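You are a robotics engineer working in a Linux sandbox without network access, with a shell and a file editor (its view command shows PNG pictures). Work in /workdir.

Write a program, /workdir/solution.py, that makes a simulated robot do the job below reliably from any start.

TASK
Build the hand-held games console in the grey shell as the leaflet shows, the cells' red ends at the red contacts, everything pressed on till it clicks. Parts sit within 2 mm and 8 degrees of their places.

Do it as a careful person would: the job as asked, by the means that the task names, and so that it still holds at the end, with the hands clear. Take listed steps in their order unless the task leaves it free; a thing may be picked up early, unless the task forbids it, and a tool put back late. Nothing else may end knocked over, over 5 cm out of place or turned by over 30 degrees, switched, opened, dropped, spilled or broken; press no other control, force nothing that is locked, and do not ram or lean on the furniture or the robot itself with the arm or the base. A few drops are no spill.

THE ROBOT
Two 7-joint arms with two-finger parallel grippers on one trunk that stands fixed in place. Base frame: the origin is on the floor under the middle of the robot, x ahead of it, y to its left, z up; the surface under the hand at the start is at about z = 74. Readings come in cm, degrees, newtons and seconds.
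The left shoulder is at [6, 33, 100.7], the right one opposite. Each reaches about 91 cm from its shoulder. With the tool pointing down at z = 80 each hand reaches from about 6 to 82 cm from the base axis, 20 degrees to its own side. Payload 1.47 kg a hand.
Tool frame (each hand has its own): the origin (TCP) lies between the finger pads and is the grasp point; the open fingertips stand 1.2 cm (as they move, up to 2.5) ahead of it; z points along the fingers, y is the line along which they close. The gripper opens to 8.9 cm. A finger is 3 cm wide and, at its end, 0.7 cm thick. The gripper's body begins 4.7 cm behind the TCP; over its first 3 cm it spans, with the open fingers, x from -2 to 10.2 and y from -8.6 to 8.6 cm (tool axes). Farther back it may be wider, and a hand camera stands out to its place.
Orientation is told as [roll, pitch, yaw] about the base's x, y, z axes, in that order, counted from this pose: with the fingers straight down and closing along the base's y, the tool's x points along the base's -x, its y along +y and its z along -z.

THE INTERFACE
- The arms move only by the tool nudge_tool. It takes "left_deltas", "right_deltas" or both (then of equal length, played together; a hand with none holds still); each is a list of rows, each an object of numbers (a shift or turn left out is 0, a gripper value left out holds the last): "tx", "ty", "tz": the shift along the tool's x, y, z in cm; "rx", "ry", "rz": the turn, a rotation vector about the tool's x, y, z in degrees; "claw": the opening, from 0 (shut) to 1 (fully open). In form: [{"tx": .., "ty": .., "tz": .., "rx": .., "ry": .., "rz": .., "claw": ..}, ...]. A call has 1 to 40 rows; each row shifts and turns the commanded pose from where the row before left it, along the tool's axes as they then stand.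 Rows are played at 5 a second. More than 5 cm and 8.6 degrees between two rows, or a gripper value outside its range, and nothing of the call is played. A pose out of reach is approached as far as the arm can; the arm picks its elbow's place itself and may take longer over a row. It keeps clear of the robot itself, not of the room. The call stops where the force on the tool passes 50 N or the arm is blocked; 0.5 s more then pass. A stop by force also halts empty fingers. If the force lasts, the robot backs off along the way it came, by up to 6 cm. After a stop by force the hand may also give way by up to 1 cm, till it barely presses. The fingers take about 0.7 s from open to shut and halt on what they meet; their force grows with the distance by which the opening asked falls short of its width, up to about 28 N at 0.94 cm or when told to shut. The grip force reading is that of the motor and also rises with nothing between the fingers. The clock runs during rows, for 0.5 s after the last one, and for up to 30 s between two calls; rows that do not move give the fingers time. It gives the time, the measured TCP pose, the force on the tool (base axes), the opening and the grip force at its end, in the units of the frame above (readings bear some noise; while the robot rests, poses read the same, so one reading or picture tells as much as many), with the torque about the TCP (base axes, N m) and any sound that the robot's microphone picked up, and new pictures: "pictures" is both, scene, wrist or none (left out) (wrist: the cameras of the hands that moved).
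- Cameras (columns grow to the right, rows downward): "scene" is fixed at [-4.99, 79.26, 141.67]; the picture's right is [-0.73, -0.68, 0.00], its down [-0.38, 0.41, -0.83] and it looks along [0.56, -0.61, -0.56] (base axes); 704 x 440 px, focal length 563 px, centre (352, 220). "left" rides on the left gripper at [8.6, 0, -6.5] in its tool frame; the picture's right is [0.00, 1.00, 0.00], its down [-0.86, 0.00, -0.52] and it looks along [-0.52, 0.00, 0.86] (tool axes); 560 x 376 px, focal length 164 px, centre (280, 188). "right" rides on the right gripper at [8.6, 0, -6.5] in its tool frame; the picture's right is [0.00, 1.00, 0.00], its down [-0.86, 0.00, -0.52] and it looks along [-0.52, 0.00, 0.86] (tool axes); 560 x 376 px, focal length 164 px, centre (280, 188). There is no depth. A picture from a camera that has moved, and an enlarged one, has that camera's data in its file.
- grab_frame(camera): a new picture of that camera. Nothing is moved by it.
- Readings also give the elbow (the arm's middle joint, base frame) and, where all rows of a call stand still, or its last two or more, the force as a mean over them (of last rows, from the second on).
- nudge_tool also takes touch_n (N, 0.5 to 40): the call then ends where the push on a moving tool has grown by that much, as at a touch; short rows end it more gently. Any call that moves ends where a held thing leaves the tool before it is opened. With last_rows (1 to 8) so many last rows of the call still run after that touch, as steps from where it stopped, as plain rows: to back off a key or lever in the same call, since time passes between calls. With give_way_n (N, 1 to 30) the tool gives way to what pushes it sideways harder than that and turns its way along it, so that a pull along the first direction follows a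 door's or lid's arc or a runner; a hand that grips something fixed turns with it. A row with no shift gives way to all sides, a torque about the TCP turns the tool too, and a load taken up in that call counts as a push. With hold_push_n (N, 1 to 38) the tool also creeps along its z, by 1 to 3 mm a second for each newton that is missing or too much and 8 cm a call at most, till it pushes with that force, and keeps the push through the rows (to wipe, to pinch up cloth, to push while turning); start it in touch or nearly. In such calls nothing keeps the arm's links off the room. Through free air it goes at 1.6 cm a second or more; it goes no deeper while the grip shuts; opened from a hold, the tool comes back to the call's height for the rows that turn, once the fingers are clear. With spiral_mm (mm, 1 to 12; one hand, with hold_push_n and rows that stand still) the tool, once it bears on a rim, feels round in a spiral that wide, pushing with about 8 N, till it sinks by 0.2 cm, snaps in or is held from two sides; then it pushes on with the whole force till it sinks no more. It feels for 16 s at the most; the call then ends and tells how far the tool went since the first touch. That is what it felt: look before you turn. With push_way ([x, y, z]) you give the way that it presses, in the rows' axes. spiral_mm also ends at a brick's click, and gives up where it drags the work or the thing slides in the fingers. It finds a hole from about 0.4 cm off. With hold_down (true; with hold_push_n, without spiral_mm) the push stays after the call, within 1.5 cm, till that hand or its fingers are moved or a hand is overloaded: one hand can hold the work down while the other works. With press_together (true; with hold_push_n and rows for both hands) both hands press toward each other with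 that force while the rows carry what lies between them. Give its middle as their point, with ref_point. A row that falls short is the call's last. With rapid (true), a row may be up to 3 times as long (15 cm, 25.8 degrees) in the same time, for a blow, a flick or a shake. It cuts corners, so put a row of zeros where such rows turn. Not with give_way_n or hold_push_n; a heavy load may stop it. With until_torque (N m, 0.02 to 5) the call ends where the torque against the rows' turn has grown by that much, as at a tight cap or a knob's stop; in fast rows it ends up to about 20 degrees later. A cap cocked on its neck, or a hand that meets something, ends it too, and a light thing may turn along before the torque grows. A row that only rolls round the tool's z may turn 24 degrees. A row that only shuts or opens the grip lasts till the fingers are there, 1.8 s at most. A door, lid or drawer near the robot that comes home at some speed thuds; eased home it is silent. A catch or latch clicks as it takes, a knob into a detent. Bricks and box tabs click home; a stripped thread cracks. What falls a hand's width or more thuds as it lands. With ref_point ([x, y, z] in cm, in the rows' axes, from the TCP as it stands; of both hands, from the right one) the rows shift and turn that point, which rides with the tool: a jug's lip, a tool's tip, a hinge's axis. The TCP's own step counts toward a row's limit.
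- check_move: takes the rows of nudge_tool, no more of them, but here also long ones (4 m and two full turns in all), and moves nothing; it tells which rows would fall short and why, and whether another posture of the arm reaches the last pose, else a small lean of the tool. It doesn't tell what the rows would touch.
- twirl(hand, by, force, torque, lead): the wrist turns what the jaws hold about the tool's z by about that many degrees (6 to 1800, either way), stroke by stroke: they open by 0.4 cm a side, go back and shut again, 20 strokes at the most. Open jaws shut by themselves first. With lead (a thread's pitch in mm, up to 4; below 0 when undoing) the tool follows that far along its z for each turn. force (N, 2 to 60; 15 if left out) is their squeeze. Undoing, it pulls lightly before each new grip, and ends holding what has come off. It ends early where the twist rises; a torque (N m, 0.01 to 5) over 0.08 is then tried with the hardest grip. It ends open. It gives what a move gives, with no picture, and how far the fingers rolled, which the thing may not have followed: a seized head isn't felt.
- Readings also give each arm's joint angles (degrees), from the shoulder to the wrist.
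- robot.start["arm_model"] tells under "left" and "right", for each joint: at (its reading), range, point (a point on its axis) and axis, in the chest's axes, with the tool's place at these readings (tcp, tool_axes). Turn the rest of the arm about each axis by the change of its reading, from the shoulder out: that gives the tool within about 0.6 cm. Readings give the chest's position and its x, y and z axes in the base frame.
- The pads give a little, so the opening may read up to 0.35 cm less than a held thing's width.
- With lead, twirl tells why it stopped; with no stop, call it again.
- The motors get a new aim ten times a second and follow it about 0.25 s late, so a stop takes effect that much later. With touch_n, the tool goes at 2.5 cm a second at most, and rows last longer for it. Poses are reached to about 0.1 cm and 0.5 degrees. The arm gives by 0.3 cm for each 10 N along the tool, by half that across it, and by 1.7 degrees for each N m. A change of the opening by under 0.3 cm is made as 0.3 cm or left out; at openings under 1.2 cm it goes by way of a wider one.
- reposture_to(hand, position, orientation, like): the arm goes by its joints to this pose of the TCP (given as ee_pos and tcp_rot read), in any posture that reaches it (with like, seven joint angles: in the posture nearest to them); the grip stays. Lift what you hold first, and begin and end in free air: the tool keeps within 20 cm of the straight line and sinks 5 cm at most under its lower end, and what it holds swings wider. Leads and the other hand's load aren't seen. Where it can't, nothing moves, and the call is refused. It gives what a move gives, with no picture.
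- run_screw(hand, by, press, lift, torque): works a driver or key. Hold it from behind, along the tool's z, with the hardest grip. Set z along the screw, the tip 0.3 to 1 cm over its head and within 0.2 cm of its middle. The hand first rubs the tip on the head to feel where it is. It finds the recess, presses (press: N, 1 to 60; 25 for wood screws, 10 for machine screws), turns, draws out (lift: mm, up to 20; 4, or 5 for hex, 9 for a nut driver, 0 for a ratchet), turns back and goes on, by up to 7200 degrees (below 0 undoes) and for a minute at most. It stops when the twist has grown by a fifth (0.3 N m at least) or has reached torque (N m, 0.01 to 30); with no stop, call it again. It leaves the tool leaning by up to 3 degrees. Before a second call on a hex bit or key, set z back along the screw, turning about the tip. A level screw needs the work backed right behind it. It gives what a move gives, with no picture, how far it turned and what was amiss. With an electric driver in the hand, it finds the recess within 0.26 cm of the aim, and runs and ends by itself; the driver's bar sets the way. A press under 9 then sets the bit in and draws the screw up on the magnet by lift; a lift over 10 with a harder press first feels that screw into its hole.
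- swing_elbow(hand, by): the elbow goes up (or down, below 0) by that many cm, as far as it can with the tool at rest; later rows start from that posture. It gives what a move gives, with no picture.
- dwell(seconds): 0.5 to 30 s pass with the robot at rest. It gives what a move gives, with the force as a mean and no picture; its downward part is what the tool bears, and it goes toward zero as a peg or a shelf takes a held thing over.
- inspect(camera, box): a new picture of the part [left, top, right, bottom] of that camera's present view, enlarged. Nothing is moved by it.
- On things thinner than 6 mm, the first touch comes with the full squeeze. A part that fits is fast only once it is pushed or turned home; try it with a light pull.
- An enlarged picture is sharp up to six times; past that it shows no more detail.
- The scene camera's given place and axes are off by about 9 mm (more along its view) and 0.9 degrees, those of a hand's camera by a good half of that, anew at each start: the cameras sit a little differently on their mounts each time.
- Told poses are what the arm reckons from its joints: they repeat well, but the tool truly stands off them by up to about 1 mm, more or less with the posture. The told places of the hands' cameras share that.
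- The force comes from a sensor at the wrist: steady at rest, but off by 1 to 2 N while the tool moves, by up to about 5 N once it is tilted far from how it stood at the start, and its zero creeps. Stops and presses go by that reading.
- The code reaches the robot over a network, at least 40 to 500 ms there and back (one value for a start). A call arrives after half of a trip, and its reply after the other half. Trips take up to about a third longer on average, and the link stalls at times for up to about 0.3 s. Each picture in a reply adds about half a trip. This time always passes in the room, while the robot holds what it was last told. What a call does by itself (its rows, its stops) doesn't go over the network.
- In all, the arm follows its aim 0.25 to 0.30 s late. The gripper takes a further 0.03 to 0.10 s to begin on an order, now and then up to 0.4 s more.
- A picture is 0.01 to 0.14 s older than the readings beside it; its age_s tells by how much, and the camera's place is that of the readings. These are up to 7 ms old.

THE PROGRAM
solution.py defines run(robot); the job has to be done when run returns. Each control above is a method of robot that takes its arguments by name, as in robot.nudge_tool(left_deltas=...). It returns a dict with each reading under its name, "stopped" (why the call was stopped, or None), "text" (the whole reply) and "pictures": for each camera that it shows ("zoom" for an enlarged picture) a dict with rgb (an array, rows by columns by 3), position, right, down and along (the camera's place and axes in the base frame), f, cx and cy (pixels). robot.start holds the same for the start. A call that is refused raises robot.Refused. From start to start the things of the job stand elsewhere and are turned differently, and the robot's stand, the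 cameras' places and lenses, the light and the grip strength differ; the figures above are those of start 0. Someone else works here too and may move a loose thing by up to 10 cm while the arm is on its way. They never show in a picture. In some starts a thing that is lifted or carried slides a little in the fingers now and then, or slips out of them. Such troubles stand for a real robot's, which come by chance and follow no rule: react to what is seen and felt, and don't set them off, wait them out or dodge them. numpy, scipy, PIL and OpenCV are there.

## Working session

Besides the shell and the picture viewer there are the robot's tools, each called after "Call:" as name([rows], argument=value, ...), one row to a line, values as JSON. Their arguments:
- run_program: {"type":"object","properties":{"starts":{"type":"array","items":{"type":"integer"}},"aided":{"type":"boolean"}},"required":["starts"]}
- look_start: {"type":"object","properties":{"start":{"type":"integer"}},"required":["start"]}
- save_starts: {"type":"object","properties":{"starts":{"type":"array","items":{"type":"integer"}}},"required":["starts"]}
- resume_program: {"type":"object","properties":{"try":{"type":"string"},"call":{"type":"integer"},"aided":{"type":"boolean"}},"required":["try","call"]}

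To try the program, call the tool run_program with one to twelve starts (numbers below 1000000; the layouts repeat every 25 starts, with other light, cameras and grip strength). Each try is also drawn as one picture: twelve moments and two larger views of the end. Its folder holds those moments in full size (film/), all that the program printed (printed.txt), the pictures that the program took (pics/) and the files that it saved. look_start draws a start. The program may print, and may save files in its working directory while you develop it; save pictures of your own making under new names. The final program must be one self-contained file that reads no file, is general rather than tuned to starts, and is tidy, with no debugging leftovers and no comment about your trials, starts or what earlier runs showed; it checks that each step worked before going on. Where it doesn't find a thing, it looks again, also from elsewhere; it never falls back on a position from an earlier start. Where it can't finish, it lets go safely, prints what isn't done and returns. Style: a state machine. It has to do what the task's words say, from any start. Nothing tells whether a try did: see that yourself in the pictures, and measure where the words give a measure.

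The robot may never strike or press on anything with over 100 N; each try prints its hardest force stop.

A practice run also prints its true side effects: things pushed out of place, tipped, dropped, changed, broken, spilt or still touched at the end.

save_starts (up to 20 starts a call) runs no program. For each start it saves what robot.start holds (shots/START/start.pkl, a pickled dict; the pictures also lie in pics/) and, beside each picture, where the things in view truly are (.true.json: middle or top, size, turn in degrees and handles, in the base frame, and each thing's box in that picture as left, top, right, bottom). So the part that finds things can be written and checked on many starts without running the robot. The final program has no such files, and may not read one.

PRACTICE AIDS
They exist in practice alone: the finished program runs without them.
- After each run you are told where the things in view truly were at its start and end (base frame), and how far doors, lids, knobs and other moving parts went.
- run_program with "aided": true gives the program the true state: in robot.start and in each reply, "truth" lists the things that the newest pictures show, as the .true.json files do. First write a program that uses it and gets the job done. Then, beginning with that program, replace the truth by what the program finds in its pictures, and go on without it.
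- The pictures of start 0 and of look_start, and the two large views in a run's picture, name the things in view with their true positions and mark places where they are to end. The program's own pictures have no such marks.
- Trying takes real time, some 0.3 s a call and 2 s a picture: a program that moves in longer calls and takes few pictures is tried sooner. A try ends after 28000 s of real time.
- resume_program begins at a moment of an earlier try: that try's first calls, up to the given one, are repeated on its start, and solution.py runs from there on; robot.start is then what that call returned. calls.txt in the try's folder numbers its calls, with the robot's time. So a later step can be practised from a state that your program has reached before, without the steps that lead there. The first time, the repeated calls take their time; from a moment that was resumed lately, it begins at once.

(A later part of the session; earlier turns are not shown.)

View /workdir/v/e033.png

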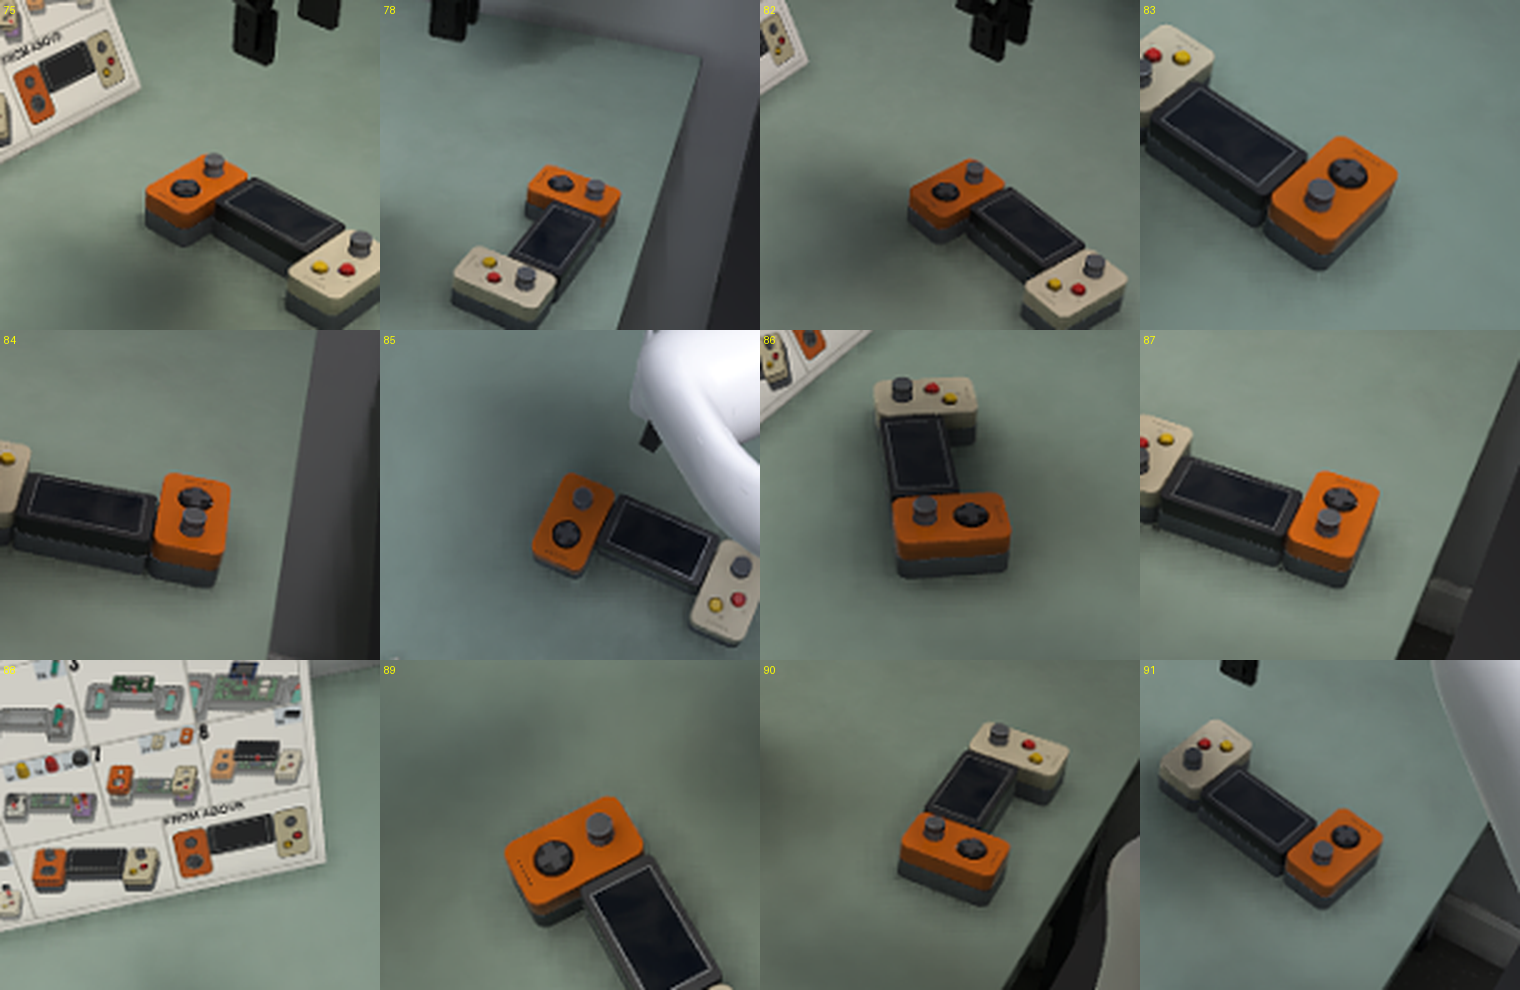

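```bash
cd /workdir && sed -n 1235,1790p solution.py
```

```text
                cost += 3 + abs(aside) / 30 + 9 / length + pitch / 40 + 3 * norm(spot) / thing.kind.radius + height + 9 * (height < 0.1)
                plans.append(Plan(cost, hand, None, inv(thing.base) @ start, 0, end @ inv(start) @ thing.base))
        return cheapest(plans)

    def shell_plan(self):
        """A plan that sets the shell down where both hands can work on all of it."""
        bench, shell = self.bench, self.bench.shell
        cells = bench.grid.place(*np.indices(bench.grid.shape))[::2, ::2]
        room = np.array([distances(row, bench.blocks(shell)) for row in cells]).repeat(2, 0).repeat(2, 1)
        room = np.minimum(room[:bench.grid.shape[0], :bench.grid.shape[1]], bench.inland)
        x, y = np.meshgrid(np.arange(28, 66, 1.0), np.arange(-6, 17, 1.0))
        spots, options = np.c_[x.ravel(), y.ravel(), np.full(x.size, bench.level)], []
        for turn in range(0, 360, 10):
            points = spots[:, None] + carry(spin("z", turn), shell.footprint())
            free = room[bench.grid.cell(points)].min(1)
            cost = 5 / free.clip(0.01, 4) + np.maximum((42 - spots[:, 0]) / 4, (spots[:, 0] - 46) / 15).clip(0) + np.abs(spots[:, 1] - 4) / 12
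            for hand, end in itertools.product(self.hands, (-9, 0, 9)):
                seat = spots + carry(spin("z", turn), [end, 0, 0])
                away = seat - hand.chain.shoulder
                roll = (turn - np.degrees(np.arctan2(away[:, 1], away[:, 0]))) % 90
                cost += 0.2 * (np.minimum(roll, 90 - roll) < 22) + 2 * (norm(away[:, :2], axis=1) > 68) + (np.abs(seat[:, 1] - 5) > 13)
            options += [(cost[k], frame(spots[k]) @ spin("z", turn)) for k in np.argsort(cost)[:8] if free[k] > 1]
        picks, blocks = self.picks(shell)[:4], bench.blocks(shell)
        plans = [plan._replace(goal=goal, cost=cost + plan.cost / 2 + self.cost(plan.hand, goal @ plan.hold, plan.gap, blocks) / 2
                               + angle_between(goal, shell.base) / 600)
                 for cost, goal in sorted(options, key=lambda o: o[0])[:30] for plan in picks]
        return cheapest(plans)

    def lookout(self, hands, spot, side):
        """One of these hands and a pose from which its camera sees all round the spot, a little from one side."""
        for hand, (back, lean), aside in itertools.product(hands, ((7, 10), (12, 20), (18, 32)), (0, 40, -40)):
            axes = shift(*spot[:2], self.bench.level) @ spin("z", hand.chain.bearing(spot) + aside)
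            pose = axes @ shift(-back, side, 15) @ spin("y", -lean) @ spin("z", 180) @ DOWN
            if self.cost(hand, pose, FULL_GAP, self.bench.blocks()) < math.inf:
                return hand, pose
        return None, None


# ---------------------------------------------------------------- the job

TABLE_LEVEL, HOVER, PATIENCE = 74.0, 4.0, 70
PRESSES = (14, 24, 34)
SAG = 0.05              # a held part hangs a little low, so it shows this much too near the camera
PROBES = [np.eye(4)] + [shift(0.15 * math.cos(a), 0.15 * math.sin(a)) for a in np.radians([0, 120, 240, 60, 300, 180])]
PARKS = {"left": (42, 48), "right": (44, -32)}
LANES = {"left": (8, 38), "right": (-20,)}
STATIONS = ((42, 0), (53, 10), (66, 26))


def station(x, y, lean=0):
    return shift(x, y, TABLE_LEVEL + 23 - lean / 10) @ spin("y", -lean) @ spin("z", 180) @ DOWN


class Job:
    """The state machine. Each state is a method that returns the next state."""

    def __init__(self, robot):
        self.hands = [Hand(robot, "right"), Hand(robot, "left")]
        self.bench = Bench(TABLE_LEVEL)
        self.planner = Planner(self.bench, self.hands)
        self.steps, self.shell_set = list(STEPS), False
        self.thing, self.plan, self.hand = None, None, self.hands[0]
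        self.like = None        # which of its like turns the part takes on its seat; None while it is only being moved
        self.effort = self.surveys = self.misses = self.regrips = self.presses = self.revisions = 0
        self.made_room = False

    def run(self):
        state = self.survey
        while state:
            self.effort += 1
            try:
                state = state() if self.effort < PATIENCE else self.give_up()
            except Dropped:
                state = self.release if self.hand.clicked else self.note_fall
            except Mishap:
                state = self.release if self.hand.clicked else self.recover

    def progress(self):
        self.effort = self.surveys = self.regrips = self.presses = 0
        self.made_room = False
        self.planner.failed.clear()
        self.planner.fumbled.clear()
        self.bench.refuted.clear()

    # ------------------------------------------------------------ moving

    def go(self, hand, goal, gap=None):
        """Takes the hand up, across and down to a pose, low if it holds a part, and round the leaflet if need be."""
        bench, load = self.bench, hand.load
        points, blocks, floor = gripper_points(max(hand.gap, gap or 0)), bench.fence(load and load.thing), 6.0
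        if load:
            points, floor = np.vstack([points, carry(load.base @ load.thing.rest, load.thing.kind.hull)]), 3.0

        def lifted(pose, height):
            return hand.chain.within_reach(raised(pose, max(0, TABLE_LEVEL + height - carry(pose, points)[:, 2].min())))

        def clear(pose, room=0.3):
            at = carry(pose, points)
            return at[:, 2].min() > TABLE_LEVEL + floor and distances(at, blocks).min() > room and bench.clears(at)

        def routes():
            for inward, height in itertools.product(((), (0,), (1,), (0, 1)), floor + np.array([0.9, 2.5, 4, 7])):
                ends = [lifted(hand.pose, height), lifted(goal, height)]
                nearer = [hand.chain.join(np.r_[min(T[0, 3], 55), T[1:3, 3]], np.zeros(3), hand.chain.split(T)[1]) for T in ends]
                yield [ends[0], *(lifted(nearer[k], height) for k in inward), ends[1]]

        if not hand.near(goal, 2.5, 12):
            route = next((stops for stops in routes() if all(clear(pose, 1.2) for a, b in zip(stops, stops[1:]) for pose in hand.line(a, b, 2, 20))),
                         [lifted(hand.pose, 14), lifted(goal, 14)])
            if not hand.near(route[0], 0.3, 1):
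                hand.move(route[0], 1.2)
            for stop in route[1:]:
                hand.swing(stop, clear)
        if not hand.near(goal, 0.3, 1.5):
            hand.move(goal, 1.0, gap)
        elif gap is not None and abs(gap - hand.gap) > 0.2:
            hand.grip(gap)

    def park(self, hand):
        if norm(hand.pose[:3, 3] - station(*PARKS[hand.side])[:3, 3]) > 2:
            self.go(hand, station(*PARKS[hand.side]))

    def use(self, hand):
        """Makes this the working hand and takes the other out of its way."""
        self.park(next(other for other in self.hands if other is not hand))
        self.hand = hand
        return hand

    def let_go(self, gap, rise=3.0):
        self.hand.load = None
        self.hand.grip(gap)
        self.hand.move(self.hand.chain.within_reach(raised(self.hand.pose, rise)), 0.75)

    # ------------------------------------------------------------ seeing

    def relocate(self):
        """Finds the part to be taken again in a close picture; tells whether it is there.

        The more often close pictures have overturned how it was thought to lie, the more that thought counts.
        """
        thing, kind = self.thing, self.bench.looks(self.thing)
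        view = self.hand.look(carry(thing.base @ thing.rest, kind.hull), 1.6)
        if self.bench.perched(thing):
            found = fit([view], kind.body, thing.base @ thing.rest, thing.base, (0.3, 0.3, 0, 0, 0, 3), (0.5, 0.5, 0.1, 2, 2, 4))
            thing.base = found.pose @ inv(thing.rest)
            return found.score > 0.48
        starts = [(thing.stance, thing.base), (thing.stance, thing.base @ spin("z", 180))][:1 + (kind.period(thing.stance) == 360)]
        starts += [(stance, base) for stance in thing.stances for base in placings(view, kind, stance, thing.base[:3, 3], 1.5)]
        if thing.name == "pad":     # its turn shows in the edges of its cross alone
            starts += [(stance, base @ spin("z", turn)) for stance, base in starts if stance == "upright" for turn in range(10, 90, 10)]
        if thing.name == "cell":
            starts = [(stance, raised(base, TABLE_LEVEL + self.bench.bed(base) - base[2, 3])) for stance, base in starts]
        options = [trace(view, kind, *start) for start in starts]
        found = max(options, key=lambda s: s.score * s.edge ** 0.5 * (1 + 0.1 * self.revisions * (s is options[0])))
        if found.score < 0.55 or found.edge < 0.42:
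            return False
        turn, period = heading((inv(thing.base) @ found.base)[:3, 0]), kind.period(found.stance)
        thing.stance, thing.base = found.stance, found.base @ spin("z", -period * round(turn / period) if period else -turn)
        return True

    def measure_hold(self, view):
        """Measures where the part sits between the fingers; tells how far it has slid, 1 being the most that is harmless."""
        hand, thing = self.hand, self.thing
        pivot = hand.pose @ shift(z=tip_reach(hand.gap) - 0.6)
        turns, play = (range(-40, 50, 10), 4) if thing.name == "pad" else ([0], 1.5 * bool(thing.kind.period(thing.stance)))
        fits = [fit([view], thing.kind.body, hand.carried() @ spin("z", turn), pivot, (*spans, play), (0.5, 0.1, 0.01, 0, 0.5, play))
                for turn in turns for spans in ((0.15, 0.1, 0, 0, 1), (0.5, 0.15, 0, 0, 3))]
        found = max(fits, key=lambda f: f.score)
        slid = inv(pivot) @ found.pose @ inv(hand.carried()) @ pivot
        hand.load = hand.load._replace(base=inv(hand.pose) @ found.pose @ inv(thing.rest))
        return max(abs(slid[0, 3] + SAG) / 0.17, abs(slid[0, 2]) / 0.04, (0.65 - found.score) / 0.21)

    def measure_shell(self, view, span, blinds):
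        """Measures the assembly round the present seat; tells whether it shows where it is expected.

        A faint fit counts if a narrow and a wide search agree on it.
        """
        bench, body = self.bench, self.bench.looks(self.bench.shell).body
        narrow, wide = (fit([view], body, bench.shell.base, self.seat(), (reach, reach, 0, 0, 0, 5 * reach), (1, 1, 0, 0, 0, 5), blinds)
                        for reach in (span, 1.5))
        found = max(narrow, wide, key=lambda f: f.score)
        shown = found.score > (0.3 if norm(narrow.pose[:3, 3] - wide.pose[:3, 3]) < 0.1 else 0.43)
        if shown:
            bench.place_shell(found.pose)
        return shown

    def seat(self):
        return self.bench.named(self.steps[0].parent).base @ self.steps[0].seat

    def over_seat(self, thing):
        """Whether a loose part lies so squarely on the present seat that it only needs pressing."""
        off, period = inv(self.seat()) @ thing.base, thing.kind.period(thing.stance)
        shifted, turned = (0.9, 18) if thing.name == "cell" else (0.3, 6)
        askew = period and (heading(off[:3, 0]) + turned) % period > 2 * turned
        return thing.stance == thing.mounting and norm(off[:2, 3]) < shifted and off[2, 2] > math.cos(math.radians(turned + 4)) and not askew

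    def on_pins(self, found):
        off = inv(self.seat()) @ found.pose
        return found.score > 0.33 and norm(off[:2, 3]) < 0.2 and abs(heading(off[:3, 0])) < 2

    def round_seat(self):
        """Points that a picture of the present seat should hold."""
        half = max(4.0, self.thing.kind.radius + 1.5)
        return carry(self.seat(), np.vstack([np.c_[half * CORNERS, np.zeros(4)], carry(self.thing.rest, self.thing.kind.hull)]))

    def seated_tool(self):
        """The tool's pose once the held part is on its seat."""
        return self.seat() @ self.like @ inv(self.hand.load.base) @ shift(x=SAG)

    def height(self):
        """How far the held part is above its seat."""
        return self.hand.pose[2, 3] - self.seated_tool()[2, 3]

    def caught(self):
        """Whether the held part stops too high to have found its way in. One that has to click is still pressed from a little higher."""
        return self.height() > (0.4 if self.steps[0].clicks else 0.26)

    # ------------------------------------------------------------ states: finding things

    def sweep(self, hand, back, aside):
        """Pictures of this hand's share of the table. On the way, its camera is calibrated."""
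        views, fingers = [], []
        for lane, y in enumerate(LANES[self.use(hand).side]):
            for x, lean in STATIONS[::-1 if lane else 1]:
                self.go(hand, station(x - back, y + aside, lean), FULL_GAP)
                if not hand.calibrated and not lane:
                    fingers.append(hand.snap((125, 140, 435, 348)))
                if hand.table is None:
                    hand.table = table_hue(hand.snap((116, 0, 444, 220)))
                views.append(hand.snap((95, 0, 465, 248)))
        if fingers:
            hand.calibrate(fingers)
        for view in views:
            view.pose = view.told @ hand.correction
        return views

    def survey(self):
        """Looks over the whole table, each time from other places."""
        bench, offset = self.bench, ((0, 0), (4, 6), (2, -5))[self.surveys % 3]
        self.surveys += 1
        views = [view for hand in self.hands for view in self.sweep(hand, *offset)]
        bench.find(views, [bench.shell] * bench.shell.lost + bench.loose())
        bench.chart(views)
        missing = any(thing.lost for thing in bench.things if thing.name != "rest") or not all(hand.calibrated for hand in self.hands)
        return self.survey if missing and self.surveys < 2 else self.choose

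    def search(self):
        """Looks for a lost thing round where it was and then round the shell, on the table and on top of other things."""
        bench, thing = self.bench, self.thing
        for place in [t.base for t in dict.fromkeys((thing, bench.shell)) if t.base is not None]:
            views = []
            for side in (-5, 5):
                hand, pose = self.planner.lookout(sorted(self.hands, key=lambda h: h is not self.hand), place[:3, 3], side)
                if hand:
                    self.go(self.use(hand), pose, FULL_GAP)
                    views.append(hand.look(carry(frame(place[:3, 3]), np.c_[13 * CORNERS, np.zeros(4)])))
            bench.find(views, [thing])
            if len(views) == 2 and thing is not bench.shell and (thing.lost or bench.crowded(thing)):
                bench.find_perched(views, thing, place, self.seat())
            if not thing.lost:
                return self.choose
        return self.survey if self.surveys < 2 + self.made_room else self.make_room

    def note_fall(self):
        """The held part has slipped out: it is lost somewhere below the hand, in any stance."""
        hand, thing = self.hand, self.thing
        thing.base = self.bench.levelled(hand.pose @ hand.load.base)
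        thing.lost, thing.stances, hand.load = True, list(thing.kind.stances), None
        hand.grip(0)
        return self.shed if hand.gap > 0.1 else self.choose

    def shed(self):
        """The closing fingers have caught the slipped part by some other place: it is let down where it is."""
        hand = self.hand
        hand.move(raised(hand.pose, TABLE_LEVEL + tip_reach(0) + 0.3 - hand.pose[2, 3]), 0.25, touch_n=2)
        self.let_go(hand.gap + 0.8)
        return self.choose

    # ------------------------------------------------------------ states: taking and moving things

    def choose(self):
        """Decides what is done next, with which hand and which grip."""
        bench, planner = self.bench, self.planner
        if not self.steps:
            return self.finish
        self.thing, self.like, self.misses = bench.shell, None, 0
        for hand in self.hands:
            hand.clicked = False
        if bench.shell.lost:
            return self.search
        if not self.shell_set:
            self.plan = planner.shell_plan()
            if self.plan:
                return self.approach
            self.shell_set = True
        parts, options = [thing for thing in bench.loose() if thing.name == self.steps[0].kind], []
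        for self.thing in parts:
            if self.thing.lost and (self.thing.base is not None or all(part.lost for part in parts)):
                return self.search
        for thing in (part for part in parts if not part.lost):
            seatings = planner.seatings(thing, self.seat())
            plan = planner.direct(thing, thing.base, seatings) if thing.stance == thing.mounting and not bench.perched(thing) else None
            options.append((-1 if bench.perched(thing) else plan.cost if plan else math.inf, thing, plan, seatings))
        _, thing, plan, seatings = min(options, key=lambda option: option[0])
        self.thing = thing
        if not seatings:
            return self.make_room
        if self.steps[0].clicks and self.over_seat(thing) and self.presses < 2:
            (hand, turn), (cost, goal) = min(seatings.items(), key=lambda item: item[1][0])
            self.plan = Plan(cost, hand, GRIPS[thing.name], holding(GRIPS[thing.name], turn), 0, goal)
            return self.press_loose
        if plan:
            self.like = inv(self.seat()) @ plan.goal
        elif thing.stance != thing.mounting:
            plan = planner.tipping(thing, thing.base)
        self.plan = plan or cheapest([planner.staging(thing, seatings), planner.dragging(thing)])
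        if not self.plan:
            return self.make_room
        return self.approach

    def make_room(self):
        """A part can't be found, taken or seated as things stand: the shell is moved, once in a step."""
        if self.made_room or self.bench.shell.lost:
            return self.give_up
        self.made_room, self.shell_set, self.thing.lost = True, False, True
        return self.choose

    def approach(self):
        """Brings the open fingers over the part and checks that it lies as planned for."""
        thing, hand = self.thing, self.use(self.plan.hand)
        before, stance = thing.base, thing.stance
        self.go(hand, hand.chain.within_reach(before @ shift(z=HOVER) @ self.plan.hold), self.plan.gap)
        thing.lost = not self.relocate()
        self.bench.refuted += [before[:3, 3]] * thing.lost
        if thing is self.bench.shell:
            self.bench.place_shell(thing.base)
        moved = norm(thing.base[:3, 3] - before[:3, 3]) > 0.8 or angle_between(thing.base, before) > 8 or thing.stance != stance
        self.revisions = self.revisions + 1 if moved else 0
        return self.choose if thing.lost or moved else self.grasp if self.plan.grip else self.drag

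    def grasp(self):
        thing, plan, hand = self.thing, self.plan, self.hand
        goal, doubt = thing.base @ plan.hold, 0.25 * self.bench.perched(thing)
        hand.move(thing.base @ shift(z=2.6) @ plan.hold, 0.5)
        unloaded = hand.force[2]
        hand.move(raised(goal, -doubt), 0.45, touch_n=6)
        if hand.near(goal, 0.35 + doubt, 3):
            hand.grip(0)
        if hand.clicked:
            return self.release
        if not hand.near(goal, 0.5 + doubt, 3) or abs(hand.gap - plan.grip.width) > 0.4:
            self.planner.failed.append((hand, goal))
            self.planner.fumbled.append(plan.grip)
            self.let_go(plan.gap)
            return self.choose
        base = inv(hand.pose) @ thing.base
        base[1, 3] = inv(plan.hold)[1, 3]
        hand.load = Load(thing, base, hand.gap)
        hand.move(hand.chain.within_reach(thing.base @ shift(z=1.5) @ inv(base)), 0.75)
        if doubt and unloaded - hand.force[2] > 2.2:
            return self.put_back
        return self.set_down if self.like is None else self.align

    def put_back(self):
        """The shell has come along with the part. If that sits squarely on its seat, it is fast there."""
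        hand, goal = self.hand, self.thing.base @ self.plan.hold
        hand.move(raised(goal, -0.5), 0.3, touch_n=6)
        self.planner.failed.append((hand, goal))
        self.let_go(self.plan.gap)
        return self.check if self.steps[0].clicks and self.over_seat(self.thing) else self.choose

    def drag(self):
        """Presses lightly on a far part and draws it nearer."""
        thing, plan, hand = self.thing, self.plan, self.hand
        start = thing.base @ plan.hold
        hand.move(raised(start, 1.2), 0.5, touch_n=4)
        if hand.move(raised(start, -0.5), 0.25, touch_n=2):
            hand.push(4, push_way=(-hand.pose[2, :3]).tolist())
            end = raised(plan.goal @ plan.hold, hand.pose[2, 3] - start[2, 3])
            hand.move(end, 0.4, hold_push_n=4, push_way=(-hand.pose[2, :3]).tolist())
            thing.base = shift(*(hand.pose - start)[:2, 3]) @ thing.base
        self.planner.failed.append((hand, start))
        thing.lost = True
        self.let_go(plan.gap)
        return self.choose

    def set_down(self):
        """Sets the held part on the table; where something is in the way, the place is given up."""
        thing, plan, hand = self.thing, self.plan, self.hand
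        goal = plan.goal @ inv(hand.load.base)
        self.go(hand, raised(goal, 3.5))
        hand.move(raised(goal, 0.8), 0.5, touch_n=4)
        if hand.near(raised(goal, 0.8), 0.4, 3):
            hand.move(raised(goal, -0.4), 0.2, touch_n=3)
        if hand.pose[2, 3] > goal[2, 3] + 1.3:
            self.planner.failed.append((hand, goal))
            return self.put_aside
        pose = hand.carried()
        self.let_go(plan.gap)
        thing.stance, base = thing.kind.standing(pose)
        thing.base = self.bench.levelled(base)
        if thing is self.bench.shell:
            self.shell_set, thing.lost = True, not self.relocate()
            self.bench.place_shell(thing.base)
        return self.choose

    def put_aside(self):
        """Picks a free place nearby for the held part, so that it can be taken anew."""
        hand = self.hand
        held = self.plan._replace(hold=inv(hand.load.base))
        plans = itertools.islice(self.planner.landings(self.thing, held, hand.pose[:2, 3]), 25)
        plan = cheapest(p._replace(cost=self.planner.cost(hand, p.goal @ p.hold, p.gap, self.bench.blocks(self.thing))
                                   + angle_between(p.goal @ p.hold, hand.pose) / 200) for p in plans)
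        if not plan:
            return self.give_up
        self.plan = plan
        return self.set_down

    def recover(self):
        """After a blocked or refused move: rises clear and starts the step anew."""
        hand = self.hand
        hand.move(hand.chain.within_reach(raised(hand.pose, 3)), 0.5, touch_n=15)
        if self.plan:
            self.planner.failed += [(hand, base @ self.plan.hold) for base in (self.thing.base, self.plan.goal)]
        return self.put_aside if hand.load else self.choose if self.bench.inland.any() else self.survey

    # ------------------------------------------------------------ states: building a part in

    def align(self):
        """Brings the held part over its seat by what the camera shows."""
        hand, entry = self.hand, self.steps[0].entry
        self.go(hand, raised(self.seated_tool(), entry + 2.5))
        for span, height in ((0.6, 1.0), (0.15, 0.15)):
            view = hand.look(np.vstack([carry(hand.carried(), self.thing.kind.hull), self.round_seat()]), 1.0)
            if self.measure_hold(view) > (1 if self.regrips < 2 else 1.7) and self.regrips < 5:
                hand.play([{}])
                self.regrips += 1
                return self.put_aside
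            if not self.measure_shell(view, span, [(self.thing.kind.body, hand.carried())]):
                self.bench.shell.lost = True
                return self.put_aside
            hand.move(raised(self.seated_tool(), entry + height), 0.35)
        return self.lay_cell if self.thing.name == "cell" else self.lower

    def lower(self):
        """Lets the part down. While it stands on its pins or rim, it is set down anew a little to each side, and at last eased round."""
        hand = self.hand
        for probe, aside in enumerate(PROBES):
            aim = self.seated_tool() @ aside
            if probe:
                hand.move(raised(aim, self.height() + 0.9), 0.3)
            hand.move(raised(aim, -0.5), 0.25, touch_n=3)
            hand.push(6)
            if hand.clicked or not self.caught() or self.height() > 1.1:
                break
        else:
            hand.push(10, spiral_mm=3)
        return self.back_off if not hand.clicked and (self.caught() or self.height() < -0.35) else self.press

    def press(self):
        """Presses the part on till it clicks."""
        hand, step = self.hand, self.steps[0]
        for force in PRESSES if step.clicks else PRESSES[:1]:
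            if not hand.clicked:
                hand.push(force)
        hand.push(2)
        return self.back_off if step.clicks and not hand.clicked else self.release

    def release(self):
        """Takes the hand off the seated part."""
        self.let_go(self.hand.gap + 0.6, 3.5)
        return self.check

    def back_off(self):
        """The part didn't go home: lifts it off to aim again; the second time, the shell is looked for and the part taken anew."""
        hand = self.hand
        hand.move(raised(hand.pose, self.steps[0].entry + 2.5 - self.height()), 0.4)
        self.misses += 1
        if self.misses < 2:
            return self.align
        self.planner.failed.append((hand, self.seated_tool()))
        self.bench.shell.lost = True
        return self.put_aside

    def lay_cell(self):
        """The fingers have no room beside a seated cell: it is laid on its clips and pressed in with the shut fingertips."""
        hand = self.hand
        hand.move(raised(self.seated_tool(), 1.25), 0.25, touch_n=3)
        if self.height() > 1.5:
            return self.back_off
        self.let_go(2.25, 2.5)
        self.thing.base, self.plan = raised(self.seat(), 0.6), self.plan._replace(goal=self.seat())
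        return self.press_loose

    def press_loose(self):
        """Presses a part that lies on its seat home with the fingertips."""
        hand, thing, plan = self.use(self.plan.hand), self.thing, self.plan
        top = carry(thing.rest, thing.kind.hull)[:, 2].max()
        grip = plan.grip._replace(width=plan.grip.width - 2.2 if plan.grip.width > 4 else 0, tip=top)
        tool = plan.goal @ holding(grip, heading(-plan.hold[:3, 0]))
        self.go(hand, raised(tool, 2.4), grip.width)
        touched = hand.move(raised(tool, -0.3), 0.25, touch_n=3) and hand.pose[2, 3] < tool[2, 3] + 1
        for force in PRESSES if touched else ():
            if not hand.clicked:
                hand.push(force)
        hand.clicked &= hand.pose[2, 3] < tool[2, 3] + 0.25
        hand.move(raised(hand.pose, 3.5), 0.7)
        self.presses += 1
        self.bench.refuted += [self.seat()[:3, 3]] * (not touched)
        return self.check if hand.clicked else self.unseated

    def check(self):
        """A part that has clicked is home; a board has to show squarely on its pins."""
        thing, bench = self.thing, self.bench
        if not self.steps[0].clicks:
            view, seat = self.hand.look(self.round_seat(), 0.5), self.seat()
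            found = fit([view], thing.kind.body, seat @ thing.rest, seat, (0.5, 0.5, 0, 0, 0, 3), (0.5, 0.5, 0, 0, 0, 3))
            if not self.on_pins(found):
                self.measure_shell(view, 0.5, [(thing.kind.body, found.pose)])
            if not self.on_pins(found):
                return self.unseated
        thing.fixed = inv(bench.shell.base) @ self.seat()
        bench.place_shell(bench.shell.base)
        self.steps.pop(0)
        self.progress()
        return self.choose

    def unseated(self):
        """The part was let go of but isn't home: it has to be found again, and the shell may have been pushed aside."""
        self.planner.failed.append((self.hand, self.hand.pose))
        blinds = [(self.thing.kind.body, self.seat() @ self.thing.rest)]
        self.bench.shell.lost = not self.measure_shell(self.hand.look(self.round_seat(), 1.5), 0.9, blinds)
        self.thing.base, self.thing.lost = self.seat(), True
        return self.choose

    # ------------------------------------------------------------ states: ending

    def finish(self):
        """Leaves the right hand at the side and the left one high above the table."""
        self.go(self.use(self.hands[1]), raised(station(44, 10), 9))
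        print("The console is built.")

    def give_up(self):
        print("Not done:", ", ".join(step.title for step in self.steps))
        try:
            if self.hand.load:
                self.hand.move(raised(self.hand.pose, TABLE_LEVEL - self.hand.carried()[2, 3] - 1), 0.4, touch_n=3)
                self.let_go(self.hand.gap + 0.8)
            for hand in self.hands:
                self.park(hand)
        except Mishap as mishap:
            print("A hand could not be taken clear:", mishap)


def run(robot):
    Job(robot).run()
```

```bash
cd /workdir; cp runs/033_start88/film/11_*.png v/e88.png
```

```text
(no output)
```

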